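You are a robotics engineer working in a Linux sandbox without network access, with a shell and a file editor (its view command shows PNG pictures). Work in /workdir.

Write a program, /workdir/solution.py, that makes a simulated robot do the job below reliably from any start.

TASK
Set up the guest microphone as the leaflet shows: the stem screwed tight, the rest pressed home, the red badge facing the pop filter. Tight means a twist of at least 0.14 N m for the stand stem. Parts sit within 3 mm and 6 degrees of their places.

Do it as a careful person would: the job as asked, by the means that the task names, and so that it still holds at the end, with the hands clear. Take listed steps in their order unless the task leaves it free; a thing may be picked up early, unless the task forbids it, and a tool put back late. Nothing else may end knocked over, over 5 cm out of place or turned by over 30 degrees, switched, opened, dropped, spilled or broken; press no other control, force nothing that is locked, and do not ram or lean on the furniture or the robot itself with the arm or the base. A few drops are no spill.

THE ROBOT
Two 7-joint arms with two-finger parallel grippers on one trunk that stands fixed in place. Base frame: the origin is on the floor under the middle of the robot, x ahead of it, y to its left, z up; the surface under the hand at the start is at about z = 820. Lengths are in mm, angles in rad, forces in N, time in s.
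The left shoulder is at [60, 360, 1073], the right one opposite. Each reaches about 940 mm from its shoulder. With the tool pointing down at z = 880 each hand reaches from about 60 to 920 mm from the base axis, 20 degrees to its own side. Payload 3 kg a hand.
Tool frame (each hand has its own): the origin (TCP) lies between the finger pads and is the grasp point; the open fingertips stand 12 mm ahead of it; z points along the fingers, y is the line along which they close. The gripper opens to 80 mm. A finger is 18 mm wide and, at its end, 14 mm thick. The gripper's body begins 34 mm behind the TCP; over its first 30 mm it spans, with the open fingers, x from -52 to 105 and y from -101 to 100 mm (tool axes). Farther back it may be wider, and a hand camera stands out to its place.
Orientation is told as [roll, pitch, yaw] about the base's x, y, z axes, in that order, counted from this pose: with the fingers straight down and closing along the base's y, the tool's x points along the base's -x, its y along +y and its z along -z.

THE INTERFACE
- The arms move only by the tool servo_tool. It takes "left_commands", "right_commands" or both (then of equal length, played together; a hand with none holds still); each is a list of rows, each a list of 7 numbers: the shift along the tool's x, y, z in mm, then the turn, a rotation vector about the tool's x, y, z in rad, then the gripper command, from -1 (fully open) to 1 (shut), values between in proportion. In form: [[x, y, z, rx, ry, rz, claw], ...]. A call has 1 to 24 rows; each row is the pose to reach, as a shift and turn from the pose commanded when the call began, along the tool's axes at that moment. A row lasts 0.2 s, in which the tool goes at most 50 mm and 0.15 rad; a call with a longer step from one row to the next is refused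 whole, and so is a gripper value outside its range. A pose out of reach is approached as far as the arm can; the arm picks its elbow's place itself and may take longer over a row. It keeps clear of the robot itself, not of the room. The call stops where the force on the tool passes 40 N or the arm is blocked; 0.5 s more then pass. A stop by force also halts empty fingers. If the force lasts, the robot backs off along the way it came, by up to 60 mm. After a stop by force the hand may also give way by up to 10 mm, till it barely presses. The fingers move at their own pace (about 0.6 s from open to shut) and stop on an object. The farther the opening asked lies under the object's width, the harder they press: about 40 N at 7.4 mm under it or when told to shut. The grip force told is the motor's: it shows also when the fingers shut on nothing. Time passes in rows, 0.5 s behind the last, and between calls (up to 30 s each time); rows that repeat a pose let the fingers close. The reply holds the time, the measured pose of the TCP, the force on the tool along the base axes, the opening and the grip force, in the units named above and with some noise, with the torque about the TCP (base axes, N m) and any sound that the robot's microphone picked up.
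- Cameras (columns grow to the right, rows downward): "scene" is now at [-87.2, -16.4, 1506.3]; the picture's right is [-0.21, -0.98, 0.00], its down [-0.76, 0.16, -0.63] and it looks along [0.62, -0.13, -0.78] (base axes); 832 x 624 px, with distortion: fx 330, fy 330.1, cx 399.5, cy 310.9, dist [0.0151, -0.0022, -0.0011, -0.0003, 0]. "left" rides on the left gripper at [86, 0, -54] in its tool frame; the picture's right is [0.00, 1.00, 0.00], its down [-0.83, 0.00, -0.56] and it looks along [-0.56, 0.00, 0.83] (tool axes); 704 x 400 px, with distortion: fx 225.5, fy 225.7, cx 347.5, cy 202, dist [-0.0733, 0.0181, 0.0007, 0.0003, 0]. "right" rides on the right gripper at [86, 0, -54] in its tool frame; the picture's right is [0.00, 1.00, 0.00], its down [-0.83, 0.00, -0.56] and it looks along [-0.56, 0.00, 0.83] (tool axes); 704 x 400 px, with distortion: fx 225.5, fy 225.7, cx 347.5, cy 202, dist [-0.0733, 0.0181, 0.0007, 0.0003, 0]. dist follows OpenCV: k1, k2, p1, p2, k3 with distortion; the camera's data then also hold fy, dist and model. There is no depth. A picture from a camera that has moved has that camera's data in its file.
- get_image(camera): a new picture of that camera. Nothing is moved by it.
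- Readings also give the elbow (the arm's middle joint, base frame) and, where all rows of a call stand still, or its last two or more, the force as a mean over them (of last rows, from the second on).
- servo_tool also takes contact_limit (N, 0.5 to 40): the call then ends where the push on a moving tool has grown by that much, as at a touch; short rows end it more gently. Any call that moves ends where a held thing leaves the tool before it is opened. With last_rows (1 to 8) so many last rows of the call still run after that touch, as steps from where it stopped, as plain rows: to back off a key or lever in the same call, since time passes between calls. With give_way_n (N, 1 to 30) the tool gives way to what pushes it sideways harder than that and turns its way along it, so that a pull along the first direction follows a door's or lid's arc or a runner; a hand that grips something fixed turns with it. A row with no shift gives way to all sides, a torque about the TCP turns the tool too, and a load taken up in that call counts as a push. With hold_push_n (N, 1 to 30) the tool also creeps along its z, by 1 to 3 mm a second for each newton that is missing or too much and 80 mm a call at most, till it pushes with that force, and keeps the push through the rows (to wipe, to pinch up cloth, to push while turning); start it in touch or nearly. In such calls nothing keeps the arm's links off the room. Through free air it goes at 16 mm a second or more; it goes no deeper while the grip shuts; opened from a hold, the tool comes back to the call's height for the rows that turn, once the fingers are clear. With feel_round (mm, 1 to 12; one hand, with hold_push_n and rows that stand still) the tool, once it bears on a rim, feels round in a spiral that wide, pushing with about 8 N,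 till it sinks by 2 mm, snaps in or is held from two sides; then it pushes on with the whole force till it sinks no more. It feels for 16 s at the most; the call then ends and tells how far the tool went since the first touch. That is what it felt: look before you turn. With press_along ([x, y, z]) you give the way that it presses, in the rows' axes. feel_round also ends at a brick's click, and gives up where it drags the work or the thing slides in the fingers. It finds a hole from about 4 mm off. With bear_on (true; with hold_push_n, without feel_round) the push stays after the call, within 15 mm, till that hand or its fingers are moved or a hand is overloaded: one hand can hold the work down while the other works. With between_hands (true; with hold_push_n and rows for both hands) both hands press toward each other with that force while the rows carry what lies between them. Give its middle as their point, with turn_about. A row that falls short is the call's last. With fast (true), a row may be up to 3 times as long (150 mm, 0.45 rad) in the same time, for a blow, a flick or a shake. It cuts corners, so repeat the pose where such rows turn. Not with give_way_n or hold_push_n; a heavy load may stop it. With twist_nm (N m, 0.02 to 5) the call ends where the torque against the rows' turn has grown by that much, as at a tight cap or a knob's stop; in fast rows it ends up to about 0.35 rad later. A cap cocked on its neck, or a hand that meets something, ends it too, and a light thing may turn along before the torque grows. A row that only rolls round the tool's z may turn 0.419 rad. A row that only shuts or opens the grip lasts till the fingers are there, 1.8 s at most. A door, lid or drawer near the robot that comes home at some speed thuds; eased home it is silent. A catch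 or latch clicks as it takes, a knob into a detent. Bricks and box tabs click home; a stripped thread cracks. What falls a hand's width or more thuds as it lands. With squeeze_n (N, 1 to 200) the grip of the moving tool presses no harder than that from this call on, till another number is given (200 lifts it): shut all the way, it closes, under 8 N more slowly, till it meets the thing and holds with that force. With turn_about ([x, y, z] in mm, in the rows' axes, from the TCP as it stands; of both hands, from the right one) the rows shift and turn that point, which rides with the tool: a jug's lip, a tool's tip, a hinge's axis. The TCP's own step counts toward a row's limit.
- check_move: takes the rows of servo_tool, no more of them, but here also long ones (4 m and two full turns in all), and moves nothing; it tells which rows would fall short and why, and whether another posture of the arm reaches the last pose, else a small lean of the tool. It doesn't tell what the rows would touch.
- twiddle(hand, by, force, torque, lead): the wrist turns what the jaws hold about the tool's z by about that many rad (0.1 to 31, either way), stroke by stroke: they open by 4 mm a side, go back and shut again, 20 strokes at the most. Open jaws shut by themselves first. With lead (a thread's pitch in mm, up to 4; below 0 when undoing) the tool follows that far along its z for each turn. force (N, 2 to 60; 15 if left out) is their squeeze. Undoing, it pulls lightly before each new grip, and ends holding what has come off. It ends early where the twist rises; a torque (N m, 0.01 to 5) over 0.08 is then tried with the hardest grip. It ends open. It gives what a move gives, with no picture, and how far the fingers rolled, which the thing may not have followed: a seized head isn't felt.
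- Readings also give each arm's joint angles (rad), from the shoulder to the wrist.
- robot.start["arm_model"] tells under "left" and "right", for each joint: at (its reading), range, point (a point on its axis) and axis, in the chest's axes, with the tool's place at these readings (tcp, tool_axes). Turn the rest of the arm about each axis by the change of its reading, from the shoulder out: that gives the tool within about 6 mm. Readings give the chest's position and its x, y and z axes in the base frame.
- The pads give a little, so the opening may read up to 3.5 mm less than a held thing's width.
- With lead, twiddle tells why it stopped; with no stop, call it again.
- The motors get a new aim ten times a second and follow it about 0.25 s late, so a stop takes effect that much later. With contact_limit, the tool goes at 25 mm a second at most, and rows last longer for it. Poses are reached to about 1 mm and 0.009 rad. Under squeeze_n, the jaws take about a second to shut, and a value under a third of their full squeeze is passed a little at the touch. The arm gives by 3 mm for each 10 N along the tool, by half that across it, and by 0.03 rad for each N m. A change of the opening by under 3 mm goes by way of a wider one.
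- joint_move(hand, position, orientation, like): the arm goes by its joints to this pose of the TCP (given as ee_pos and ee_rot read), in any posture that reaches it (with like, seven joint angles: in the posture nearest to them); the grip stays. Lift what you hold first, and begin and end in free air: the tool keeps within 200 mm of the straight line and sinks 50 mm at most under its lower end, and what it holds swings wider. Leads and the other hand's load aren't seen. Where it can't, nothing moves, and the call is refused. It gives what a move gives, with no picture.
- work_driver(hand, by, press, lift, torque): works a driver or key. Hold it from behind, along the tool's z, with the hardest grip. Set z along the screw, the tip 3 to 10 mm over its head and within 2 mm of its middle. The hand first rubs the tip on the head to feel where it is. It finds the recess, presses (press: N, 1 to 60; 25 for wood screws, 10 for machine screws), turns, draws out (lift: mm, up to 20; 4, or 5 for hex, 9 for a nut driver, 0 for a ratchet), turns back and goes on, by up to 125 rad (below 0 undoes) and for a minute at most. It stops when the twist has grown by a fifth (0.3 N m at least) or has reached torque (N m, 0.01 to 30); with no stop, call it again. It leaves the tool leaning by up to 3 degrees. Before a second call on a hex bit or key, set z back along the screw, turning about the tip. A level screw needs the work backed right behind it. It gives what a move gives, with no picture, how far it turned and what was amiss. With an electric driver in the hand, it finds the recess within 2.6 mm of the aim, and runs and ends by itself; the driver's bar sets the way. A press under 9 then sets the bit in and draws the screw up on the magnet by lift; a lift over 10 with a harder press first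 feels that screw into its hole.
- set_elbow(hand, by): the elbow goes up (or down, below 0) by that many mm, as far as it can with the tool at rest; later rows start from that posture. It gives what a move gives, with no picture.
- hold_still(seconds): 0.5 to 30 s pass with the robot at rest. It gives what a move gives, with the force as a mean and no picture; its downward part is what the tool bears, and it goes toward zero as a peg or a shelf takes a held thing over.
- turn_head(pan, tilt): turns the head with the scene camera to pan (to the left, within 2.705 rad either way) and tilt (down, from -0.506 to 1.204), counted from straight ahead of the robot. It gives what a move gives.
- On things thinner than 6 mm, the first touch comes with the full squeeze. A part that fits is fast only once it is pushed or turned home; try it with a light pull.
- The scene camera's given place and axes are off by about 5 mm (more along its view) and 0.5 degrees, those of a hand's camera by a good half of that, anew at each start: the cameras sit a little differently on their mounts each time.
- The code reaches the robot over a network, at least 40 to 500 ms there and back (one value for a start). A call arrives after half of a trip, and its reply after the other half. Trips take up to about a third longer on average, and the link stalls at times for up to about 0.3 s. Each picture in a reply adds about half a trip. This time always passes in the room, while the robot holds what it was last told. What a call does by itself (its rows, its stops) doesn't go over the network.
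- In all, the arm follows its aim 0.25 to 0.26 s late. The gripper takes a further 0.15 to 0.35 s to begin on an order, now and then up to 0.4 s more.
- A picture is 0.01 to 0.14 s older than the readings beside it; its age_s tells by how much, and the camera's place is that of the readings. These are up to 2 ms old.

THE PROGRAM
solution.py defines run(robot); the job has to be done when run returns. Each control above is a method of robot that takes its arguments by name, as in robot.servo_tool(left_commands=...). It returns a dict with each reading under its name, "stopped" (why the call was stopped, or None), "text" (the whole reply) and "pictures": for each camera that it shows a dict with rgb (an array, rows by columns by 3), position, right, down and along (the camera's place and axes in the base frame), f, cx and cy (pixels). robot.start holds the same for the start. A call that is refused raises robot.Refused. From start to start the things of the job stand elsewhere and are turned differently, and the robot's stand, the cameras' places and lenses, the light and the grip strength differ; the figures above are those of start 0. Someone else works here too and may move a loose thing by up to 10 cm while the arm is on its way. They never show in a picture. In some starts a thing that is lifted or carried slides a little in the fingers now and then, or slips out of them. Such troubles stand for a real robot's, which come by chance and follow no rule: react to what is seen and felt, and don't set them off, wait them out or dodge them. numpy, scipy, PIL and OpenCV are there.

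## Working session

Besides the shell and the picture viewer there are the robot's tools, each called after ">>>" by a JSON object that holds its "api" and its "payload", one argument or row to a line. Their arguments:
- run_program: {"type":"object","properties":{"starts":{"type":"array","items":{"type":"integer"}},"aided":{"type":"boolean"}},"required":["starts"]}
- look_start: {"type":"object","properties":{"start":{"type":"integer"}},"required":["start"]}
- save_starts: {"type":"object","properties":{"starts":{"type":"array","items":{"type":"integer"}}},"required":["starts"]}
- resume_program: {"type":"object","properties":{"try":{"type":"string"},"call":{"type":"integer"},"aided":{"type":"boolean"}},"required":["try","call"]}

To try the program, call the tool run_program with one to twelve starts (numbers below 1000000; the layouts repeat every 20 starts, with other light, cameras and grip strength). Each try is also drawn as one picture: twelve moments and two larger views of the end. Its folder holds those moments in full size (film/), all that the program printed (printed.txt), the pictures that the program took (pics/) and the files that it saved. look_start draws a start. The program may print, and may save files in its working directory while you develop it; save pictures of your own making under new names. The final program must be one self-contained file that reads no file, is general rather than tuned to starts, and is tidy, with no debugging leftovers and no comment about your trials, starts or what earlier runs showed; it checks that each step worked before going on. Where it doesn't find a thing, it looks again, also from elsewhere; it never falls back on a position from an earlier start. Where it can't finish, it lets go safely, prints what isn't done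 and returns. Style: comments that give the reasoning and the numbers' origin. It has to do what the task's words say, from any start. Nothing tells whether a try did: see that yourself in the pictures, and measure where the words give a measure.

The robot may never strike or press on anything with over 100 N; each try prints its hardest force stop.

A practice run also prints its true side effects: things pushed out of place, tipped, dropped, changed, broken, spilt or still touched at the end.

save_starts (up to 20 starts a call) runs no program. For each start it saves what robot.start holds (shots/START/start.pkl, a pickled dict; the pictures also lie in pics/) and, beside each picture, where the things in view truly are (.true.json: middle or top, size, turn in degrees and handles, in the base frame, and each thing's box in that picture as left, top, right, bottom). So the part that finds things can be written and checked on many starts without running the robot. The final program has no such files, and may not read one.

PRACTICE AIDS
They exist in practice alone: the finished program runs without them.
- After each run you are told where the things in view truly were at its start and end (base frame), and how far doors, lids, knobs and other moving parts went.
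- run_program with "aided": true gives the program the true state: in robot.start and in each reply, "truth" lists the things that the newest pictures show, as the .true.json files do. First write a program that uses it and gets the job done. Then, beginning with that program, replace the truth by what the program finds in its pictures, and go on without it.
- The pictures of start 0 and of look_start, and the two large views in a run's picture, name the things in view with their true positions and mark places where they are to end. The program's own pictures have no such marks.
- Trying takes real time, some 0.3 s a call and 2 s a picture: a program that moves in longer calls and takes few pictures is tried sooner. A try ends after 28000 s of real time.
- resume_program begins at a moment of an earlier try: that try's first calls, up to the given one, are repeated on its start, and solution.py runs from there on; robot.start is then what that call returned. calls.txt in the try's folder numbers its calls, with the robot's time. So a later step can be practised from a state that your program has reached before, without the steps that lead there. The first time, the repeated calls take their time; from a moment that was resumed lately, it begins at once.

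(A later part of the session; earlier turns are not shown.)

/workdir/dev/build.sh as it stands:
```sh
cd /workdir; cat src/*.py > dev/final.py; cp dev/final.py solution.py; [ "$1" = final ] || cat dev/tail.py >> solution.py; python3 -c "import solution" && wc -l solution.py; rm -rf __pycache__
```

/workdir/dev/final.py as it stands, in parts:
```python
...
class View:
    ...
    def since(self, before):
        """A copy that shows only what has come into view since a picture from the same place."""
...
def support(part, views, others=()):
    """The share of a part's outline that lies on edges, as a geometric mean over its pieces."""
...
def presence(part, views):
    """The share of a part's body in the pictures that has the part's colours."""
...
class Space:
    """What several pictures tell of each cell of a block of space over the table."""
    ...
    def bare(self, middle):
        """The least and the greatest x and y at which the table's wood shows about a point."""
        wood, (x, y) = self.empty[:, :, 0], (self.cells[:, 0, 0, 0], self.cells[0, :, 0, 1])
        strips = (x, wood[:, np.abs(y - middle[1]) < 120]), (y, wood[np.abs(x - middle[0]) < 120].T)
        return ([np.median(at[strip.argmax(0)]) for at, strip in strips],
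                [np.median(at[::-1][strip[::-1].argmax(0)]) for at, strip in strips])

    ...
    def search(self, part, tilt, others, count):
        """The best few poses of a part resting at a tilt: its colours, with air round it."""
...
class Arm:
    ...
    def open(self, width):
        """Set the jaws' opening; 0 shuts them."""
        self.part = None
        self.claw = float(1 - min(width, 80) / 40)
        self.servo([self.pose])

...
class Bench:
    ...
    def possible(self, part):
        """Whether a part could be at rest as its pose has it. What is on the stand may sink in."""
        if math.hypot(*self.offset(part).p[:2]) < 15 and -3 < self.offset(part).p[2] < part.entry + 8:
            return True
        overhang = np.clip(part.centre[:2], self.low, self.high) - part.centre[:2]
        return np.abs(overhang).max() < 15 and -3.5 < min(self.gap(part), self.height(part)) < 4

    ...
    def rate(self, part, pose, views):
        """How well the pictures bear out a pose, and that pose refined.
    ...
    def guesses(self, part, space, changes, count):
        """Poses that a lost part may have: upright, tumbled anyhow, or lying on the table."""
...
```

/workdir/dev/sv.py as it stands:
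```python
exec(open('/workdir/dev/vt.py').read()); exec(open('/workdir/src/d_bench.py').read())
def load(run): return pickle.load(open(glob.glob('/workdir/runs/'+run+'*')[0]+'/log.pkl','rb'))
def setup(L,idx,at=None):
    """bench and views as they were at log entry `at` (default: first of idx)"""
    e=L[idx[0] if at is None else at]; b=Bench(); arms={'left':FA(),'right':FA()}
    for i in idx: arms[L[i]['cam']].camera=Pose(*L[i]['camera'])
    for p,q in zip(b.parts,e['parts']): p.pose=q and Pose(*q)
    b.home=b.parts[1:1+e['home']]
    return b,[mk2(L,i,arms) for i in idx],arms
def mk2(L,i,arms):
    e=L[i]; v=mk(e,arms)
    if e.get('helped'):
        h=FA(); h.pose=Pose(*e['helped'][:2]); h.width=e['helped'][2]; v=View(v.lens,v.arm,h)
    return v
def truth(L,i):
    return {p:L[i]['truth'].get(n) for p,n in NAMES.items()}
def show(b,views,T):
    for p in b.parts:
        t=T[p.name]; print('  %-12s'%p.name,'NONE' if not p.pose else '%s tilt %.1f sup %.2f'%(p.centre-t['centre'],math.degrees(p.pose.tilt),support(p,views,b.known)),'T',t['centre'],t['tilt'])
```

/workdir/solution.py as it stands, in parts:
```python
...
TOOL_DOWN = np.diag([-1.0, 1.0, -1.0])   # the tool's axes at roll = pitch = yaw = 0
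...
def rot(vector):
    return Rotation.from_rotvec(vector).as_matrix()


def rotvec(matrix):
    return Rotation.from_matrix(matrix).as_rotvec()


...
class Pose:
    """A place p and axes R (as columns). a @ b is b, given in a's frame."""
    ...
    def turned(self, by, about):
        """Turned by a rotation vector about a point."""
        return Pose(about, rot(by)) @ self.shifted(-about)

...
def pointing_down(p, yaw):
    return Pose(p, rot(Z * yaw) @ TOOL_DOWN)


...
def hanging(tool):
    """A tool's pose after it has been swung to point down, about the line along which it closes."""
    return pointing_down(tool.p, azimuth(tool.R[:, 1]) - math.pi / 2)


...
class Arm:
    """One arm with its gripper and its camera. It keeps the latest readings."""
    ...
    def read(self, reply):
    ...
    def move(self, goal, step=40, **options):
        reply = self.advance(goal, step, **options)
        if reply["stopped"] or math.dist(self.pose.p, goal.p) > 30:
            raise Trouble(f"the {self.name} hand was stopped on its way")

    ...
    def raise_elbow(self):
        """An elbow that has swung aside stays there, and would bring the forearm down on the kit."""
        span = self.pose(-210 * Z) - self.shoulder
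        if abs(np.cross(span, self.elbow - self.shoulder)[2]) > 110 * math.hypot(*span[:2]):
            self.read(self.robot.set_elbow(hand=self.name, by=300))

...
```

```bash
cd /workdir && head -34 runs/046_start216/trace.txt | cut -c1-330; echo; grep -n "" runs/046_start216/all.txt | sed -n 22,62p | cut -c1-360
```

```text
 568.3   #9 set_elb l by=300 [339.7, -40.8, 1070.3] y15 w 79.6 | left hand out of reach, approached as far as the arm can: row 1
 585.4  survey  #19 L5 edges -152 136 cams [ 87.9   2.5 -56.5] [ 86.3  -2.4 -54.4]
          foot at [467.6 -65.2 845. ] tilt 0.0 spin 179.2 T[468 -65 845] y-91 t0
          pop filter at [536.8 262.7 827. ] tilt 90.0 spin -159.0 T[535 262 827] y-110 t90
 603.7   track pop filter  #24 L6 pop filter at [535.9 261.5 827. ] tilt 90.0 spin -23.4 T[535 262 827] y-110 t90 sup 0.66 pres 0.99
 608.9   track pop filter  #28 L7 pop filter at [536.1 261.4 827.1] tilt 90.0 spin -10.3 T[535 262 827] y-110 t90 sup 0.58 pres 1.00
 614.0  pick pop filter #32 L7 MAKESHIFT left yaw -21 pitch -180 w 13.1 g 21 clear 6
 627.4   #36 servo_t l contact=3 [472.1, 93.8, 834.9] y-180 w 13.2 | stopped in row 9 (left hand): touch
 629.9  put_down left #38 L7 [472.3  94.6 867.8]
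 647.5   #46 set_elb l by=300 [342.0, -37.9, 1068.3] y15 w 79.7 | left hand out of reach, approached as far as the arm can: row 1
 665.1  survey  #56 L13 edges -152 136 cams [ 87.9   2.5 -56.5] [ 86.3  -2.4 -54.4]
          foot at [467.4 -65.  845.2] tilt 0.0 spin 179.4 T[468 -65 845] y-91 t0
          pop filter at [415.9  95.5 826.8] tilt 90.3 spin -18.8 T[417 95 827] y90 t90
 677.5   track pop filter  #60 L14 pop filter at [414.9  94.6 826.8] tilt 90.3 spin -18.7 T[417 95 827] y90 t90 sup 0.76 pres 1.00
 683.7   track pop filter  #65 L15 pop filter at [414.9  94.5 826.7] tilt 90.3 spin -18.8 T[417 95 827] y90 t90 sup 0.80 pres 1.00
 689.0  pick pop filter #69 L15 True left yaw 0 pitch -0 w 12.7 g 21 clear 29
 690.1   measure_held left #71 L16 off [-105.8 -162.     1.4] tilt 89.7 spin 36.0 in hand [-0.1 -0.   8.1] pop filter at [415.   95.9 852.2] tilt 89.7 spin -144.8 T[417 96 852] y90 t90 sup 0.80
 702.3   #75 set_elb l by=300 [396.4, 124.2, 999.0] y-159 w 12.7 | left hand out of reach, approached as far as the arm can: row 1
 704.4   #76 servo_t l  [401.6, -31.3, 957.8] y-174 w 12.7 | left hand out of reach, approached as far as the arm can: row 5 (row 5: the arm would meet the robot's body; short by 33.0 mm and 0.0 rad)
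 704.4   TROUBLE the left hand was stopped on its way | 
 706.3   #77 servo_t l contact=10 [401.7, -31.2, 957.7] y-176 w 12.7 | left hand out of reach, approached as far as the arm can: row 1 (row 1: the arm would meet the robot's body; short by 21.0 mm and 0.0 rad)
 707.4   #78 servo_t l contact=10 [401.6, -31.3, 957.7] y-177 w 12.7 | left hand out of reach, approached as far as the arm can: row 1 (row 1: the arm would meet the robot's body; short by 5.0 mm and 0.14 rad)
 708.4   #79 servo_t l contact=10 [401.7, -31.2, 957.7] y-176 w 12.7 | left hand out of reach, approached as far as the arm can: row 1 (row 1: the arm would meet the robot's body; short by 5.0 mm and 0.14 rad)
 709.6   #80 servo_t l contact=10 [401.6, -31.3, 957.7] y-177 w 12.7 | left hand out of reach, approached as far as the arm can: row 1 (row 1: the arm would meet the robot's body; short by 6.0 mm and 0.14 rad)
 710.6   #81 servo_t l contact=10 [401.6, -31.2, 957.7] y-177 w 12.7 | left hand out of reach, approached as far as the arm can: row 1 (row 1: the arm would meet the robot's body; short by 5.0 mm and 0.14 rad)
 711.6   #82 servo_t l contact=10 [401.6, -31.3, 957.7] y-176 w 12.7 | left hand out of reach, approached as far as the arm can: row 1 (row 1: the arm would meet the robot's body; short by 6.0 mm and 0.14 rad)
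 712.7   #83 servo_t l contact=10 [401.7, -31.2, 957.7] y-176 w 12.7 | left hand out of reach, approached as far as the arm can: row 1 (row 1: the arm would meet the robot's body; short by 6.0 mm and 0.14 rad)
 713.8   #84 servo_t l contact=10 [401.6, -31.3, 957.7] y-176 w 12.7 | left hand out of reach, approached as far as the arm can: row 1 (row 1: the arm would meet the robot's body; short by 5.0 mm and 0.14 rad)
 714.8   #85 servo_t l contact=10 [401.6, -31.2, 957.7] y-177 w 12.7 | left hand out of reach, approached as far as the arm can: row 1 (row 1: the arm would meet the robot's body; short by 6.0 mm and 0.14 rad)
 715.8   #86 servo_t l contact=10 [401.6, -31.2, 957.7] y-177 w 12.7 | left hand out of reach, approached as far as the arm can: row 1 (row 1: the arm would meet the robot's body; short by 5.0 mm and 0.14 rad)
 717.0   #87 servo_t l contact=10 [401.6, -31.3, 957.7] y-177 w 12.7 | left hand out of reach, approached as far as the arm can: row 1 (row 1: the arm would meet the robot's body; short by 6.0 mm and 0.14 rad)
 718.1   #88 servo_t l contact=10 [401.7, -31.2, 957.7] y-177 w 12.7 | left hand out of reach, approached as far as the arm can: row 1 (row 1: the arm would meet the robot's body; short by 7.0 mm and 0.14 rad)
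 719.1   #89 servo_t l contact=10 [401.6, -31.3, 957.7] y-177 w 12.7 | left hand out of reach, approached as far as the arm can: row 1 (row 1: the arm would meet the robot's body; short by 6.0 mm and 0.14 rad)
 720.2   #90 servo_t l contact=10 [401.6, -31.2, 957.7] y-176 w 12.7 | left hand out of reach, approached as far as the arm can: row 1 (row 1: the arm would meet the robot's body; short by 7.0 mm and 0.14 rad)

22: 616.0 #33 servo_tool left  [482.8, 280.0, 857.9] [  0.  -0. -21.] [-0.2  0.1  0.3  2.6 -0.1  0.4 -0.1] [169.7, 350.1, 1377.8] 13.1 21.2 [0.1, -0.8, -0.6] 
23: 619.8 #34 servo_tool left  [483.4, 282.1, 1098.5] [  0.  -0. -21.] [-0.2 -0.4  0.3  2.4  0.1  1.1 -0.3] [16.4, 325.9, 1393.8] 13.2 21.2 [-0.1, 0.9, -1.0] 
24: 624.6 #35 servo_tool left  [473.5, 93.9, 857.0] [   0.   -0. -180.] [ 0.2  0.2  0.4  2.4 -0.2  0.5 -2.5] [202.3, 302.7, 1365.0] 13.2 20.8 [-0.6, 0.2, 1.6] 
25: 627.4 #36 servo_tool left contact=3 [472.1, 93.8, 834.9] [   0.    0. -180.] [ 0.2  0.3  0.3  2.4 -0.2  0.4 -2.4] [217.1, 298.5, 1353.9] 13.2 21.0 [-0.5, 0.2, -0.9] stopped in row 9 (left hand): touch
26: 628.9 #37 servo_tool left  [472.1, 93.9, 834.9] [   0.    0. -180.] [ 0.2  0.3  0.3  2.4 -0.2  0.4 -2.4] [217.1, 298.5, 1353.9] 34.1 0.1 [0.8, 0.0, -0.4] 
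27: 629.9 #38 servo_tool left  [472.3, 94.6, 867.8] [   0.    0. -180.] [ 0.2  0.2  0.4  2.4 -0.1  0.5 -2.5] [192.3, 306.6, 1365.8] 34.1 0.0 [0.3, 0.4, 0.0] 
28: 634.9 #39 servo_tool left  [392.3, 342.4, 1105.5] [  0.   0. -24.] [-0.3 -0.7  0.3  2.6  0.2  1.2 -0.6] [-82.5, 291.2, 1358.9] 34.1 0.0 [-0.6, -0.2, -0.2] 
29: 636.4 #40 servo_tool left  [381.3, 380.2, 1140.0] [-0.  0.  0.] [-0.5 -0.8  0.3  2.6  0.2  1.4 -0.3] [-81.8, 261.9, 1351.2] 34.1 0.1 [-0.8, 0.3, 0.0] 
30: 638.8 #41 servo_tool left  [381.1, 380.1, 1139.7] [0. 0. 0.] [-0.4 -0.8  0.3  2.6  0.2  1.4 -0.3] [-84.9, 263.1, 1349.2] 79.7 0.1 [0.1, 0.4, 0.3] 
31: 639.8 #42 servo_tool right  [378.1, -380.2, 1141.3] [-0.  0. -0.] [ 0.2 -0.8 -0.2  2.6 -0.2  1.4  0.1] [-102.0, -411.4, 1351.7] 80.2 0.1 [0.1, -0.1, -0.3] 
32: 642.5 #43 servo_tool left  [404.7, 131.5, 1091.5] [ -0.   0. -58.] [-0.1 -0.5  0.6  2.4  0.3  1.2 -0.7] [-30.6, 308.6, 1382.9] 79.7 0.0 [-0.1, 0.0, 0.1] 
33: 646.0 #45 servo_tool left  [342.1, -38.7, 1068.6] [ 0. -0. 15.] [-0.3 -0.5  1.2  2.3  0.5  1.1  0.8] [-30.0, 250.6, 1369.8] 79.7 0.1 [0.7, 0.0, -0.5] 
34: 647.5 #46 set_elbow left by=300 [342.0, -37.9, 1068.3] [-0. -0. 15.] [ 0.  -0.3  0.9  2.3  0.2  1.1  1. ] [22.5, 297.5, 1390.8] 79.7 0.1 [0.9, 0.0, 0.3] left hand out of reach, approached as far as the arm can: row 1
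35: 651.4 #48 servo_tool left  [441.2, 53.3, 1001.4] [ -0.  -0. -81.] [ 0.1 -0.1  0.6  2.4  0.1  0.9 -0.8] [91.9, 314.6, 1393.8] 79.7 0.0 [-0.1, -0.1, -0.4] 
36: 655.2 #50 servo_tool left  [377.2, 378.9, 1140.4] [ 0. -0.  0.] [-0.3 -0.8  0.2  2.6  0.2  1.3 -0.2] [-96.6, 288.9, 1355.0] 79.7 0.0 [0.7, 0.1, -0.3] 
37: 657.6 #51 servo_tool right  [405.6, -266.7, 1089.8] [ 0. -0. 58.] [ 0.6 -0.6 -0.3  2.6 -0.2  1.2 -0.6] [-32.5, -440.6, 1372.2] 80.2 0.0 [0.3, 0.8, 0.7] 
38: 661.2 #53 servo_tool right  [338.3, -96.8, 1071.3] [ -0.  -0. -15.] [ 0.5 -0.5  0.3  2.6  0.1  1.1  0.9] [-28.7, -383.9, 1386.9] 80.2 0.0 [-0.6, 0.3, 0.9] 
39: 665.1 #55 servo_tool right  [445.1, -189.6, 998.6] [ 0. -0. 81.] [ 0.6 -0.3 -0.2  2.6 -0.1  0.8 -0.9] [60.3, -378.8, 1396.2] 80.2 0.1 [-0.6, 0.3, 0.3] 
40: 671.1 #57 servo_tool left  [377.5, 378.4, 1140.0] [0. 0. 0.] [-0.3 -0.8  0.2  2.6  0.1  1.3 -0.2] [-93.4, 290.9, 1350.7] 34.2 0.1 [0.0, -0.8, 0.1] 
41: 674.1 #58 servo_tool right  [379.2, -380.4, 1140.1] [ 0.  0. -1.] [ 0.1 -0.8 -0.2  2.6 -0.1  1.3  0.1] [-99.8, -392.7, 1354.3] 80.2 0.0 [-1.0, -0.5, 0.6] 
42: 677.5 #59 servo_tool left  [475.9, 94.2, 871.3] [-0. -0.  0.] [-0.2  0.3  0.7  2.4 -0.3  0.5  0.8] [206.3, 333.2, 1365.1] 34.2 0.0 [-1.1, -0.3, -0.8] 
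43: 679.0 #61 servo_tool left contact=12 [470.0, 96.0, 872.8] [-0. -0.  0.] [-0.2  0.2  0.7  2.4 -0.3  0.5  0.8] [201.8, 331.3, 1365.7] 34.2 0.1 [-0.4, 0.2, 0.3] 
44: 680.1 #62 servo_tool left contact=12 [469.6, 95.0, 873.0] [ 0. -0. -0.] [-0.2  0.2  0.7  2.4 -0.3  0.5  0.8] [201.8, 331.3, 1365.7] 34.2 0.0 [0.3, -1.3, -0.6] 
45: 681.2 #63 servo_tool left contact=12 [470.1, 95.6, 871.5] [-1. -0.  0.] [-0.2  0.2  0.7  2.4 -0.3  0.5  0.8] [200.8, 331.4, 1366.7] 34.2 0.0 [-0.4, -0.5, -0.3] 
46: 683.7 #64 servo_tool left contact=5 [469.4, 94.2, 836.0] [ 0. -0. -0.] [-0.1  0.3  0.7  2.4 -0.5  0.5  0.9] [233.4, 334.1, 1346.2] 34.2 0.1 [0.2, 0.0, -0.8] 
47: 685.3 #66 servo_tool left contact=12 [469.5, 94.5, 835.3] [ 0. -0.  0.] [-0.1  0.3  0.6  2.4 -0.5  0.5  0.9] [236.0, 331.3, 1347.1] 34.2 0.1 [-0.7, -0.5, 0.4] 
48: 686.4 #67 servo_tool left contact=12 [470.7, 94.2, 835.4] [-0. -0.  0.] [-0.1  0.4  0.7  2.4 -0.5  0.5  0.9] [235.9, 335.4, 1346.2] 34.2 0.1 [1.1, -0.3, -0.5] 
49: 687.4 #68 servo_tool left contact=12 [470.5, 95.6, 835.2] [ 0. -0.  0.] [-0.1  0.3  0.6  2.4 -0.5  0.5  0.9] [235.5, 335.3, 1347.3] 34.2 0.1 [-0.3, 1.1, 0.1] 
50: 689.0 #69 servo_tool left  [470.5, 95.4, 835.2] [ 0. -0.  0.] [-0.1  0.3  0.6  2.4 -0.5  0.5  0.9] [235.5, 335.3, 1347.3] 12.7 21.0 [0.5, 0.2, -0.6] 
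51: 690.1 #70 servo_tool left  [470.9, 96.2, 860.0] [ 0. -0.  0.] [-0.2  0.3  0.7  2.4 -0.4  0.5  0.8] [215.2, 334.5, 1359.6] 12.7 21.2 [0.1, -0.6, -1.1] 
52: 696.0 #72 servo_tool left  [407.8, 120.8, 982.7] [   0.    0. -157.] [-0.1 -0.3  0.7  2.6  0.3  0.8 -2.4] [20.6, 301.0, 1389.9] 12.7 21.4 [1.0, -0.6, -0.6] 
53: 697.5 #73 servo_tool left  [398.0, 125.1, 999.6] [ -0.  -0. 179.] [-0.  -0.4  0.7  2.6  0.3  0.9 -2.8] [6.4, 306.6, 1391.6] 12.7 20.8 [-0.7, 0.3, -0.5] 
54: 701.0 #74 servo_tool left  [396.7, 124.7, 1000.2] [  26.   90. -155.] [-0.5 -1.4  2.1  3.   1.  -0.4 -2.1] [-177.7, 133.3, 1081.8] 12.7 20.8 [-0.5, 0.6, -0.1] 
55: 702.3 #75 set_elbow left by=300 [396.4, 124.2, 999.0] [  22.   90. -159.] [-0.6 -1.3  2.1  2.9  1.1 -0.6 -2.3] [-154.5, 117.4, 1113.4] 12.7 21.3 [0.5, 1.0, -0.3] left hand out of reach, approached as far as the arm can: row 1
56: 704.4 #76 servo_tool left  [401.6, -31.3, 957.8] [   7.   90. -174.] [-0.5 -1.7  1.9  2.6  0.2  0.  -1.4] [-183.5, 156.7, 1000.1] 12.7 20.9 [0.1, 1.0, -0.1] left hand out of reach, approached as far as the arm can: row 5 (row 5: the arm would meet the robot's body; short by 33.0 mm and 0.0 rad)
57: 706.3 #77 servo_tool left contact=10 [401.7, -31.2, 957.7] [   5.   90. -176.] [-0.4 -1.7  1.9  2.6  0.2  0.  -1.4] [-184.0, 155.9, 999.3] 12.7 20.6 [-1.0, -0.3, -0.2] left hand out of reach, approached as far as the arm can: row 1 (row 1: the arm would meet the robot's body; short by 21.0 mm and 0.0 rad)
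58: 707.4 #78 servo_tool left contact=10 [401.6, -31.3, 957.7] [   4.   90. -177.] [-0.4 -1.7  1.9  2.6  0.2  0.  -1.4] [-184.0, 155.9, 999.3] 12.7 20.8 [0.0, 1.0, 0.3] left hand out of reach, approached as far as the arm can: row 1 (row 1: the arm would meet the robot's body; short by 5.0 mm and 0.14 rad)
59: 708.4 #79 servo_tool left contact=10 [401.7, -31.2, 957.7] [   4.   90. -176.] [-0.4 -1.7  1.9  2.6  0.2  0.  -1.4] [-184.0, 155.9, 999.3] 12.7 21.0 [0.6, -0.3, 0.2] left hand out of reach, approached as far as the arm can: row 1 (row 1: the arm would meet the robot's body; short by 5.0 mm and 0.14 rad)
60: 709.6 #80 servo_tool left contact=10 [401.6, -31.3, 957.7] [   4.   90. -177.] [-0.4 -1.7  1.9  2.6  0.2  0.  -1.4] [-184.0, 155.9, 999.3] 12.7 21.2 [-0.2, 0.1, -0.7] left hand out of reach, approached as far as the arm can: row 1 (row 1: the arm would meet the robot's body; short by 6.0 mm and 0.14 rad)
61: 710.6 #81 servo_tool left contact=10 [401.6, -31.2, 957.7] [   4.   90. -177.] [-0.4 -1.7  1.9  2.6  0.2  0.  -1.4] [-184.0, 155.9, 999.3] 12.7 20.9 [-0.5, -0.1, -0.5] left hand out of reach, approached as far as the arm can: row 1 (row 1: the arm would meet the robot's body; short by 5.0 mm and 0.14 rad)
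62: 711.6 #82 servo_tool left contact=10 [401.6, -31.3, 957.7] [   5.   90. -176.] [-0.4 -1.7  1.9  2.6  0.2  0.  -1.4] [-184.0, 155.9, 999.3] 12.7 20.5 [-0.4, 0.1, 0.0] left hand out of reach, approached as far as the arm can: row 1 (row 1: the arm would meet the robot's body; short by 6.0 mm and 0.14 rad)
```

View /workdir/runs/046_start216/film/11_1311s.png

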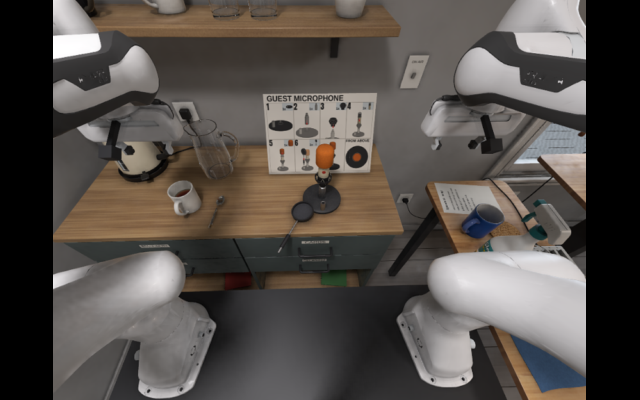

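```bash
cd /workdir && cat > dev/u24.py <<'EOF'
import glob,re,numpy as np
pat=re.compile(r'#(\d+) (\w+) (\w+) .*?\[([^\]]*)\] \[([^\]]*)\] \[([^\]]*)\] \[([^\]]*)\] ([\d.]+)')
def rows(f):
    for l in open(f):
        m=pat.search(l)
        if m:
            v=lambda s:np.array([float(x) for x in re.findall(r'-?[\d.]+',s)])
            yield int(m[1]),m[2],m[3],v(m[4]),v(m[5]),v(m[6]),v(m[7]),float(m[8]),l
if __name__=='__main__':
  np.set_printoptions(precision=1,suppress=True,linewidth=200)
  for f in sorted(glob.glob('/workdir/runs/0[34]*/all.txt')):
    R=[r for r in rows(f) if r[2]=='left']
    for i in range(1,len(R)-2):
        a,b=R[i-1],R[i]
        if abs(a[4][1])<10 and abs(a[4][0])<10 and b[4][1]>80 and 11<b[7]<14:
            e=[r for r in R[i:i+5] if r[1]=='servo_tool'][2]
            print(f.split('/')[-2][:12].ljust(12),a[3].astype(int)[:2],a[5],'>',b[5],b[6].astype(int),'>',e[5])
EOF
python3 dev/u24.py
```

```text
030_start23  [398 128] [ 0.8 -0.3 -0.3  2.6 -0.1  0.9 -2.5] > [ 0.2 -0.3  0.8  2.9 -2.1  1.2 -0.3] [  13  308 1394] > [ 0.7  0.4  0.5  2.4 -2.   1.6 -0.4]
030_start24  [545 130] [ 0.   0.1  0.4  2.2 -0.   0.9 -2.7] > [ 0.   0.1  0.6  2.6 -2.4  1.2 -0.3] [ 142  309 1383] > [ 0.6  0.5  0.4  2.1 -2.2  1.4 -0.5]
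030_start25  [448 126] [ 0.5 -0.2  0.1  2.5  0.   0.9 -2.6] > [ 0.3 -0.1  0.6  2.8 -2.2  1.2 -0.3] [  67  310 1396] > [ 0.5  0.5  0.7  2.3 -2.2  1.6 -0.5]
030_start26  [398  24] [ 0.9 -0.1 -0.1  2.4 -0.   0.9 -2.3] > [ 0.8  0.   0.3  2.7 -1.9  1.4 -0.4] [  94  283 1386] > [ 1.   0.6  0.4  2.1 -1.9  1.6 -0.5]
030_start27  [448 123] [ 0.3 -0.2  0.2  2.5  0.   0.9 -2.6] > [-0.  -0.2  0.9  2.8 -2.2  1.2 -0.2] [  46  292 1392] > [ 0.7  0.5  0.4  2.3 -2.1  1.5 -0.4]
030_start29  [499 125] [ 0.1 -0.1  0.4  2.3  0.   0.9 -2.7] > [-0.7 -0.3  1.4  2.7 -2.3  1.  -0.2] [  52  249 1384] > [-1.7 -0.5  2.7  2.2 -2.   1.2 -0.3]
030_start30  [399 125] [ 0.6 -0.3 -0.   2.6  0.   0.8 -2.5] > [ 0.  -0.4  1.   2.9 -2.   1.1 -0.2] [ -15  290 1382] > [ 0.9  0.4  0.3  2.4 -2.   1.6 -0.4]
030_start32  [452  73] [ 0.4 -0.1  0.2  2.4  0.   0.9 -2.5] > [-0.2 -0.1  1.1  2.7 -2.1  1.2 -0.3] [  80  284 1388] > [ 0.7  0.6  0.5  2.2 -2.1  1.6 -0.5]
030_start33  [551 125] [ 0.1  0.1  0.4  2.2 -0.   0.9 -2.7] > [ 0.1  0.1  0.5  2.6 -2.5  1.2 -0.3] [ 144  308 1385] > [ 0.4  0.6  0.6  2.2 -2.4  1.5 -0.5]
030_start36  [398 121] [ 0.5 -0.3  0.2  2.6  0.1  0.8 -2.6] > [-0.1 -0.4  1.1  2.9 -2.   1.  -0.2] [ -39  278 1373] > [ 0.7  0.4  0.5  2.4 -2.   1.6 -0.4]
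030_start58  [499  75] [ 0.3  0.   0.2  2.2  0.   0.9 -2.6] > [ 0.3  0.1  0.5  2.6 -2.3  1.3 -0.4] [ 134  292 1384] > [ 0.6  0.6  0.6  2.1 -2.2  1.6 -0.6]
031_start37  [548 124] [ 0.   0.1  0.4  2.2 -0.   0.9 -2.7] > [ 0.   0.1  0.6  2.6 -2.4  1.2 -0.3] [ 146  309 1386] > [ 0.6  0.6  0.4  2.1 -2.2  1.4 -0.5]
031_start42  [638 123] [ 0.1  0.3  0.3  1.9 -0.1  1.  -2.7] > [ 0.6  0.2 -0.1  2.3 -2.6  1.  -0.3] [ 186  286 1366] > [ 0.7  0.6  0.   2.  -2.4  1.1 -0.4]
031_start48  [349 124] [ 1.  -0.5 -0.3  2.7 -0.2  0.9 -2.3] > [ 0.5 -0.4  0.7  3.  -1.9  1.2 -0.3] [ -10  345 1392] > [ 0.6  0.5  0.7  2.4 -2.   1.7 -0.4]
031_start51  [447 126] [ 0.6 -0.2 -0.   2.5 -0.   0.9 -2.6] > [-0.2 -0.2  1.1  2.8 -2.2  1.1 -0.2] [  35  282 1389] > [ 0.7  0.5  0.4  2.3 -2.1  1.5 -0.4]
031_start52  [450  75] [ 0.6 -0.1  0.1  2.4  0.   0.9 -2.5] > [ 0.3 -0.   0.7  2.7 -2.1  1.3 -0.4] [  92  294 1393] > [ 0.6  0.6  0.6  2.2 -2.2  1.7 -0.6]
031_start54  [498 121] [ 0.5 -0.1  0.   2.3 -0.   0.9 -2.6] > [ 0.2 -0.1  0.5  2.7 -2.4  1.2 -0.3] [  99  310 1392] > [ 0.4  0.5  0.6  2.3 -2.3  1.5 -0.5]
032_start45  [448 125] [ 0.6 -0.2 -0.   2.5 -0.   0.9 -2.6] > [-0.1 -0.2  1.   2.8 -2.2  1.1 -0.2] [  41  289 1391] > [ 0.2  0.6  1.   2.4 -2.2  1.7 -0.6]
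032_start45  [449 124] [ 0.4 -0.2  0.1  2.5  0.   0.8 -2.6] > [ 0.2 -0.2  0.7  2.8 -2.2  1.2 -0.3] [  60  304 1396] > [ 0.4  0.6  0.7  2.3 -2.2  1.7 -0.5]
033_start63  [398 128] [ 0.4 -0.3  0.2  2.6  0.1  0.8 -2.6] > [ 0.1 -0.3  0.9  2.9 -2.   1.1 -0.3] [  -7  298 1385] > [ 0.8  0.4  0.4  2.4 -2.   1.6 -0.4]
035_start60  [398  23] [ 1.3 -0.1 -0.5  2.4 -0.1  0.9 -2.3] > [ 1.2 -0.  -0.   2.7 -2.   1.4 -0.4] [  91  287 1389] > [ 1.3  0.6  0.   2.1 -1.8  1.4 -0.5]
036_start69  [499 124] [ 0.5 -0.1 -0.   2.3  0.   0.9 -2.7] > [ 0.3 -0.   0.4  2.7 -2.4  1.2 -0.3] [ 106  310 1389] > [ 0.5  0.5  0.5  2.2 -2.2  1.5 -0.5]
038_start206 [398  24] [ 0.7 -0.1  0.1  2.4  0.   0.9 -2.2] > [ 0.5  0.1  0.7  2.6 -1.8  1.5 -0.5] [ 111  268 1381] > [ 0.8  0.7  0.6  2.  -1.9  1.8 -0.6]
039_start205 [449 124] [ 0.3 -0.2  0.2  2.5  0.1  0.8 -2.6] > [ 0.1 -0.2  0.7  2.8 -2.2  1.2 -0.3] [  57  307 1395] > [ 0.4  0.6  0.7  2.3 -2.1  1.7 -0.5]
041_start62  [648 127] [ 0.1  0.3  0.3  1.8 -0.1  1.  -2.7] > [ 0.6  0.2 -0.   2.3 -2.5  1.1 -0.3] [ 198  280 1358] > [ 0.7  0.7  0.1  1.9 -2.3  1.2 -0.5]
041_start72  [447  75] [ 0.3 -0.1  0.4  2.4  0.1  0.9 -2.5] > [ 0.2 -0.1  0.8  2.7 -2.1  1.3 -0.4] [  86  298 1390] > [ 0.8  0.6  0.4  2.2 -2.1  1.5 -0.5]
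041_start79  [497  74] [ 0.2  0.   0.3  2.3 -0.   0.9 -2.6] > [ 0.2  0.   0.7  2.6 -2.3  1.3 -0.4] [ 127  296 1384] > [ 0.4  0.7  0.7  2.1 -2.3  1.6 -0.6]
043_start216 [397 124] [ 0.9 -0.3 -0.2  2.6 -0.1  0.9 -2.4] > [ 0.1 -0.3  0.9  2.9 -2.   1.1 -0.3] [  -2  303 1389] > [ 0.6  0.5  0.6  2.4 -2.   1.7 -0.4]
046_start216 [398 125] [-0.  -0.4  0.7  2.6  0.3  0.9 -2.8] > [-0.5 -1.4  2.1  3.   1.  -0.4 -2.1] [-177  133 1081] > [-0.4 -1.7  1.9  2.6  0.2  0.  -1.4]
```

```bash
cd /workdir && rm -f dev/home.txt && cat src/*.py > solution.py && cat >> solution.py <<'EOF'

from scipy.optimize import least_squares
def fk(model,q):
    T=Pose(Z*1073.1)
    for p,a,q0,q1 in zip(model['point'],model['axis'],model['at'],q): T=T@Pose().turned(np.array(a)*(q1-q0),np.array(p))
    return T@Pose(model['tcp'],rot(rotvec(np.array(model['tool_axes']).T)))
def run(robot):
    np.set_printoptions(precision=1,suppress=True,linewidth=200)
    L,R=Arm(robot,'left'),Arm(robot,'right'); M=robot.start['arm_model']['left']; out=open('res.txt','w')
    R.move(R.rest); L.move(pointing_down([450,200,1100],0))
    for fx,fy in((420,-65),(470,-65),(520,-65),(470,-165),(620,-65)):
      for q3 in(-0.4,0.35,0.8):
        for al in(0,0.35,0.7):
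            lev0=rot(Z*math.pi)@TOOL_DOWN@rot(Y*math.pi/2)
            if lev0[0,2]<0: lev0=rot(Z*math.pi)@TOOL_DOWN@rot(-Y*math.pi/2)
            lev=Pose((fx-70,fy+190,1000),rot(Z*al)@lev0); h=hanging(lev); h0=hanging(Pose(lev.p,lev0))
            def r(q): t=fk(M,q); return np.r_[t.p-h0.p,200*rotvec(t.R@h0.R.T),100*(q[2]-q3)]
            q=least_squares(r,[.5-q3,-.2,q3,2.5,0,.9,-2.6]).x
            try:
                L.read(robot.joint_move(hand='left',position=h0.p.tolist(),orientation=[0,0,math.pi],like=q.tolist()))
                s='%d %d q3 %.1f al %.2f %s'%(fx,fy,q3,al,np.array(L.joints)[[2,4]])
                for p in([h] if al else [])+[lev,Pose((fx-64,fy,968),lev0)]:
                    L.move(p); L.raise_elbow()
                    if p is lev: s+=' > %s'%np.array(L.joints)[[2,4]]
                s+=' > %s %s'%(np.array(L.joints),L.elbow.astype(int))
                for p in(lev,h): L.move(p); L.raise_elbow()
                s+=' back %s'%np.array(L.joints)[[2,4]]
            except Exception as e: s+=' FAIL %s %s'%(str(e)[:40],np.array(L.joints))
            print(s,file=out,flush=True)
EOF
python3 -c "import solution"; rm -rf __pycache__
```

```text
(no output)
```

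>>> {"api": "run_program", "payload": {
  "starts": [2],
  "aided": true
}}

```text
start 2: the program ran to its end; ended at 670 s after 295 calls; force stops 0; side effects: none; picture: runs/047_start2/film.png
truly, at the start (base frame, mm): guest microphone middle [639.0, -248.0, 884.0], turned -27.0 degrees; stand stem middle [606.0, 45.0, 855.0], turned 83.0 degrees; shock mount middle [760.0, 63.0, 845.0], turned 106.0 degrees; foam hood middle [774.0, -226.0, 851.0], turned -142.0 degrees; pop filter middle [700.0, 178.0, 827.0], turned -92.0 degrees; teaspoon middle [670.0, 320.0, 827.0], turned -5.0 degrees; spray bottle trigger middle [472.0, -545.0, 1045.0], turned to -0.0 degrees (shut 0.0, open 20.0); mug middle [680.0, 420.0, 867.0], turned 180.0 degrees; spray bottle middle [435.0, -545.0, 955.0], turned -180.0 degrees; microphone foot middle [720.0, -65.0, 845.0], turned -90.0 degrees; water jug middle [880.0, 330.0, 925.0], turned -90.0 degrees
truly, at the end (base frame, mm): guest microphone middle [639.0, -248.0, 884.0], turned -27.0 degrees; stand stem middle [606.0, 45.0, 855.0], turned 83.0 degrees; shock mount middle [760.0, 63.0, 845.0], turned 106.0 degrees; foam hood middle [774.0, -226.0, 851.0], turned -142.0 degrees; pop filter middle [700.0, 178.0, 827.0], turned -92.0 degrees; spray bottle trigger middle [472.0, -545.0, 1045.0], turned to -0.0 degrees (shut 0.0, open 20.0); spray bottle middle [435.0, -545.0, 955.0], turned -180.0 degrees; teaspoon middle [670.0, 320.0, 827.0], turned -5.0 degrees; microphone foot middle [720.0, -65.0, 845.0], turned -90.0 degrees; mug middle [680.0, 420.0, 867.0], turned 180.0 degrees; cards drawer middle [713.0, -36.0, 691.0], slid to 0.0 (shut 0.0, open 300.0); mug middle [565.0, -560.0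, 867.0], turned 110.0 degrees; tumbler middle [430.0, -635.0, 866.0], turned -90.0 degrees; water jug middle [880.0, 330.0, 925.0], turned -90.0 degrees; cleaning cloth middle [253.0, -627.0, 821.0], its own corners [[143.0, -527.0, 821.0], [156.0, -734.0, 821.0], [355.0, -723.0, 821.0], [342.0, -517.0, 822.0]], 100% lying open; leaflet middle [949.0, -65.0, 953.0], turned -90.0 degrees
truly, parts that move: spray bottle trigger turns from 0 (shut) to 20 (open) degrees: -0 at the start, -0 to -0 on the way, -0 at the end; cards drawer slides from 0 (shut) to 300 (open) mm: 0 at the start, 0 to 0 on the way, 0 at the end
```

```bash
cd /workdir; cat runs/047_start2/res.txt; sh dev/build.sh final
```

```text
420 -65 q3 -0.4 al 0.00 [-0.4 -0.2] > [ 0.6 -1.9] > [ 0.7  0.3  0.7  2.4 -1.9  1.7 -0.5] [ 152  216 1349] back [-0.4 -0.3]
420 -65 q3 -0.4 al 0.35 [-0.4 -0.2] > [ 0.7 -1.5] > [ 0.6  0.3  0.7  2.4 -1.9  1.7 -0.5] [ 157  221 1352] back [-0.3 -0.2]
420 -65 q3 -0.4 al 0.70 [-0.4 -0.2] > [ 0.5 -1.2] > [ 0.8  0.3  0.5  2.5 -1.8  1.6 -0.5] [ 136  217 1357] back [-0.2 -0.1]
420 -65 q3 0.3 al 0.00 [0.3 0.2] > [ 0.6 -1.9] > [ 0.6  0.3  0.7  2.5 -1.9  1.7 -0.5] [ 157  221 1350] back [-0.4 -0.2]
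420 -65 q3 0.3 al 0.35 [0.3 0.2] > [ 1.6 -0.8] > [-0.3 -1.6  1.8  2.6 -0.1  0.2 -1.3] [-208  176 1040] back [0.1 0.1]
420 -65 q3 0.3 al 0.70 [0.3 0.2] > [ 1.9 -1.1] > [-1.  -0.3  2.4  2.4 -1.7  1.3 -0.4] [  27  192 1351] back [ 2.6 -0.3]
420 -65 q3 0.8 al 0.00 [0.7 0.5] > [2.2 1.2] > [-0.4 -1.6  1.8  2.6 -0.   0.2 -1.3] [-206  178 1033] back [0.2 0.1]
420 -65 q3 0.8 al 0.35 [0.7 0.5] > [ 1.5 -0.8] > [-0.3 -1.6  1.8  2.6 -0.1  0.2 -1.3] [-211  178 1038] back [0.2 0.1]
420 -65 q3 0.8 al 0.70 [0.7 0.5] > [ 1.9 -1.1] > [-1.  -0.3  2.4  2.4 -1.7  1.3 -0.4] [  28  190 1350] back [ 2.7 -0.3]
470 -65 q3 -0.4 al 0.00 [-0.4 -0.2] > [ 0.6 -2.1] > [ 0.6  0.4  0.7  2.4 -2.   1.6 -0.5] [ 177  227 1344] back [-0.3 -0.1]
470 -65 q3 -0.4 al 0.35 [-0.4 -0.1] > [ 0.5 -1.6] > [ 0.7  0.3  0.5  2.4 -2.   1.6 -0.5] [ 159  224 1350] back [-0.3 -0.1]
470 -65 q3 -0.4 al 0.70 [-0.4 -0.2] > [ 0.4 -1.4] > [ 0.8  0.3  0.4  2.4 -1.9  1.5 -0.5] [ 152  213 1348] back [-0.2 -0.1]
470 -65 q3 0.3 al 0.00 [0.3 0.1] > [ 0.4 -2.1] > [ 0.7  0.3  0.5  2.4 -2.   1.6 -0.5] [ 158  219 1347] back [-0.4 -0.2]
470 -65 q3 0.3 al 0.35 [0.3 0.1] > [ 1.3 -1.6] > [ 0.6  0.3  0.6  2.4 -2.   1.6 -0.5] [ 172  225 1348] back [-0.2 -0.1]
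470 -65 q3 0.3 al 0.70 [0.3 0.1] > [ 2.  -1.2] > [-1.  -0.5  2.2  2.4 -1.7  1.1 -0.4] [   8  165 1329] back [ 2.6 -0.3]
470 -65 q3 0.8 al 0.00 [0.8 0.4] > [2.1 1.2] FAIL the left hand was stopped on its way [-0.5 -1.7  1.9  2.6  0.3  0.  -1.6]
470 -65 q3 0.8 al 0.35 [0.7 0.4] > [ 1.5 -1.4] > [-1.3 -0.4  2.5  2.4 -1.8  1.2 -0.4] [  57  183 1348] back [ 2.5 -0.3]
470 -65 q3 0.8 al 0.70 [0.8 0.4] > [ 0.6 -1.4] > [ 0.6  0.3  0.6  2.4 -2.   1.6 -0.5] [ 166  221 1349] back [-0.1 -0. ]
520 -65 q3 -0.4 al 0.00 [-0.4 -0.1] > [ 0.3 -2.2] > [ 0.7  0.4  0.4  2.3 -2.   1.5 -0.5] [ 177  218 1344] back [-0.3 -0.1]
520 -65 q3 -0.4 al 0.35 [-0.4 -0.1] > [ 0.3 -1.8] > [ 0.8  0.3  0.4  2.3 -2.   1.5 -0.5] [ 168  213 1346] back [-0.3 -0.1]
520 -65 q3 -0.4 al 0.70 [-0.4 -0.1] > [ 0.2 -1.5] > [ 0.9  0.3  0.2  2.3 -2.   1.4 -0.5] [ 155  206 1345] back [-0.3 -0.1]
520 -65 q3 0.3 al 0.00 [0.3 0.1] > [ 0.9 -2.2] > [ 0.6  0.4  0.6  2.3 -2.1  1.5 -0.5] [ 191  224 1344] back [-0.2 -0. ]
520 -65 q3 0.3 al 0.35 [0.3 0.1] > [ 1.6 -1.7] > [-1.3 -0.4  2.4  2.3 -1.8  1.2 -0.4] [  71  168 1335] back [ 2.6 -0.2]
520 -65 q3 0.3 al 0.70 [0.3 0.1] > [ 1.  -1.6] > [ 0.5  0.4  0.7  2.4 -2.1  1.6 -0.5] [ 199  232 1339] back [0.1 0. ]
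520 -65 q3 0.8 al 0.00 [0.8 0.2] > [2.  0.7] FAIL the left hand was stopped on its way [-0.7 -1.5  2.   2.8  0.8 -0.5 -2. ]
520 -65 q3 0.8 al 0.35 [0.7 0.2] > [ 1.6 -1.6] > [-1.6 -0.4  2.7  2.3 -1.9  1.2 -0.4] [  95  181 1342] back [ 2.6 -0.1]
520 -65 q3 0.8 al 0.70 [0.8 0.2] > [ 2.5 -1.4] > [-1.3 -0.4  2.4  2.3 -1.9  1.2 -0.4] [  68  166 1337] back [ 2.2 -0.3]
470 -165 q3 -0.4 al 0.00 [-0.4 -0.1] > [ 0.2 -2. ] > [ 1.1  0.5  0.2  2.1 -1.9  1.5 -0.6] [ 140  155 1315] back [-0.3 -0.1]
470 -165 q3 -0.4 al 0.35 [-0.3 -0.1] > [ 0.1 -1.6] > [ 1.2  0.5  0.1  2.1 -1.8  1.4 -0.6] [ 126  151 1312] back [-0.3 -0. ]
470 -165 q3 -0.4 al 0.70 [-0.3 -0.1] > [-0.  -1.3] > [ 1.3  0.5 -0.   2.1 -1.8  1.4 -0.6] [ 118  148 1317] back [-0.3 -0. ]
470 -165 q3 0.3 al 0.00 [0.3 0.1] > [ 1.6 -1.8] > [-1.4 -0.5  2.7  2.1 -1.7  1.2 -0.5] [  65  137 1312] back [ 2.1 -0.2]
470 -165 q3 0.3 al 0.35 [0.4 0.1] > [ 0.9 -1.7] > [ 0.6  0.6  0.8  2.1 -2.1  1.7 -0.7] [ 218  185 1298] back [0.4 0.1]
470 -165 q3 0.3 al 0.70 [0.3 0.1] > [ 0.6 -1.4] > [ 0.7  0.6  0.6  2.1 -2.   1.7 -0.6] [ 195  174 1302] back [0.4 0.1]
470 -165 q3 0.8 al 0.00 [0.8 0.2] > [ 1.6 -0.7] FAIL the left hand was stopped on its way [-0.4 -1.7  1.8  2.7  0.3  0.  -1.6]
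470 -165 q3 0.8 al 0.35 [0.8 0.2] > [ 0.8 -1.6] > [ 0.6  0.6  0.7  2.1 -2.   1.7 -0.7] [ 215  179 1297] back [0.3 0. ]
470 -165 q3 0.8 al 0.70 [0.8 0.2] > [ 2.5 -1.1] > [-1.2 -0.6  2.4  2.1 -1.6  1.1 -0.5] [  29  125 1294] back [ 2.  -0.3]
620 -65 q3 -0.4 al 0.00 [-0.3  0. ] > [-0.1 -2.5] > [ 1.   0.4 -0.   2.1 -2.1  1.2 -0.5] [ 180  191 1325] back [-0.3  0. ]
620 -65 q3 -0.4 al 0.35 [-0.3  0. ] > [-0.2 -2. ] > [ 1.   0.4 -0.1  2.1 -2.1  1.2 -0.5] [ 173  185 1325] back [-0.3  0. ]
620 -65 q3 -0.4 al 0.70 [-0.3  0. ] > [-0.3 -1.6] > [ 1.1  0.4 -0.2  2.1 -2.1  1.2 -0.4] [ 162  180 1325] back [-0.3  0. ]
620 -65 q3 0.3 al 0.00 [ 0.3 -0. ] > [ 0.5 -2.5] > [ 0.3  0.5  0.6  2.2 -2.3  1.4 -0.6] [ 244  243 1316] back [ 0.3 -0. ]
620 -65 q3 0.3 al 0.35 [ 0.3 -0. ] > [ 0.5 -2. ] > [ 0.4  0.5  0.5  2.2 -2.2  1.4 -0.6] [ 234  233 1319] back [ 0.3 -0. ]
620 -65 q3 0.3 al 0.70 [ 0.3 -0. ] > [ 0.4 -1.7] > [ 0.6  0.5  0.4  2.2 -2.2  1.4 -0.5] [ 220  221 1319] back [ 0.3 -0. ]
620 -65 q3 0.8 al 0.00 [ 0.8 -0.1] > [ 1.1 -2.5] > [ 0.5  0.5  0.5  2.2 -2.2  1.4 -0.6] [ 229  232 1318] back [ 0.2 -0. ]
620 -65 q3 0.8 al 0.35 [ 0.7 -0.1] > [ 0.9 -2.1] > [ 0.4  0.5  0.5  2.2 -2.3  1.4 -0.6] [ 236  237 1318] back [ 0.3 -0. ]
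620 -65 q3 0.8 al 0.70 [ 0.8 -0.1] > [ 0.7 -1.7] > [ 0.3  0.5  0.7  2.2 -2.3  1.5 -0.6] [ 254  250 1310] back [ 0.7 -0.1]
1434 solution.py
```

```bash
cd /workdir && cat > dev/u25.py <<'EOF'
exec(open('/workdir/dev/sv.py').read())
L=load('046_start216'); print([(i,e['tag']) for i,e in enumerate(L)][14:32])
idx=[i for i,e in enumerate(L) if e['tag']=='survey' and i>16][:6]
b,V,A=setup(L,idx,idx[-1]); b0,V0,_=setup(L,list(range(6)),6); c=b.foot.pose.p[:2]
b.low,b.high=Space(V0,c-(200,350),c+(180,430),8).bare(c); print(b.low,b.high)
p=b.parts[5]; t=L[idx[-1]]['truth']['pop filter']; print(t)
R=rot(Z*math.radians(t['yaw']+90))@rot(Y*math.pi/2)
for s in(0,math.pi):
    R2=rot(Z*s)@R; pose=Pose(np.array(t['centre'])-R2@p.middle,R2); r=b.rate(p,pose,V); p.pose=r[1]; print('true',s,r[0],p.centre,p.pose.R[:,2],b.possible(p),presence(p,V),support(p,V,b.known))
sp=Space(V,c-(200,350),c+(180,430),144)
ch=[v.since(w) for v,w in zip(V,V0)]
p.pose=None
for k,pose in enumerate(list(b.guesses(p,sp,ch,5))):
    r=b.rate(p,pose,V); print(k,pose(p.middle).round(),pose.R[:,2].round(1),'%.2f'%r[0])
im=[cv2.resize(v.lens['rgb'][...,::-1],None,fx=.7,fy=.7) for v in V]
cv2.imwrite('/tmp/v.png',np.vstack([np.hstack(im[:3]),np.hstack(im[3:])]))
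EOF
python3 dev/u25.py
```

```text
[(14, 'pick'), (15, 'pick'), (16, 'carry measure_held'), (17, 'survey'), (18, 'survey'), (19, 'survey'), (20, 'survey'), (21, 'survey'), (22, 'survey'), (23, 'survey'), (24, 'survey'), (25, 'survey'), (26, 'survey'), (27, 'survey'), (28, 'survey'), (29, 'survey'), (30, 'survey'), (31, 'survey')]
[np.float64(315.4034708790275), np.float64(-343.0362450680773)] [np.float64(599.4034708790275), np.float64(360.9637549319227)]
{'name': 'pop filter', 'centre': [345.0, 39.0, 827.0], 'size': [80.0, 14.0, 208.0], 'yaw': 60.0, 'tilt': 82, 'foot_top_z': [801.0, 853.0]}
true 0 -0.06 [346.1  38.1 827. ] [-0.9  0.5 -0. ] False 0.9296028880866426 0.13167409957295564
true 3.141592653589793 0.333211067659149 [344.5  38.9 827.9] [ 0.9 -0.5 -0. ] True 0.9672727272727273 0.393211067659149
0 [344.  37. 828.] [-1.   0.2  0. ] 0.26
1 [330.  38. 831.] [-1.   0.   0.2] -0.06
2 [336.  44. 826.] [-0.9  0.5 -0. ] -0.06
3 [331.  44. 829.] [-1.   0.3  0.2] -0.06
4 [336.  42. 832.] [-1.   0.   0.1] -0.06
5 [ 391. -449.  891.] [-0.1 -1.   0. ] -0.06
6 [367.   8. 900.] [-0.3 -0.3  0.9] -0.06
7 [376.  -3. 892.] [ 0.3  0.3 -0.9] -0.06
8 [436.  -9. 836.] [ 0.9 -0.5  0.1] -0.06
9 [359.  48. 837.] [-0.9  0.4  0.2] -0.06
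10 [451.  53. 827.] [-0.9 -0.5  0. ] 0.18
11 [451.  53. 827.] [0.9 0.5 0. ] 0.16
12 [343.  65. 827.] [ 0.7 -0.7  0. ] 0.23
13 [343.  65. 827.] [-0.7  0.7  0. ] 0.19
14 [447.  53. 827.] [-0.7 -0.7  0. ] 0.14
15 [447.  53. 827.] [0.7 0.7 0. ] 0.13
16 [347.  41. 827.] [ 0.9 -0.5  0. ] -0.06
17 [347.  41. 827.] [-0.9  0.5  0. ] -0.06
18 [463.  65. 827.] [-0.9 -0.5  0. ] 0.15
19 [463.  65. 827.] [0.9 0.5 0. ] 0.15
```

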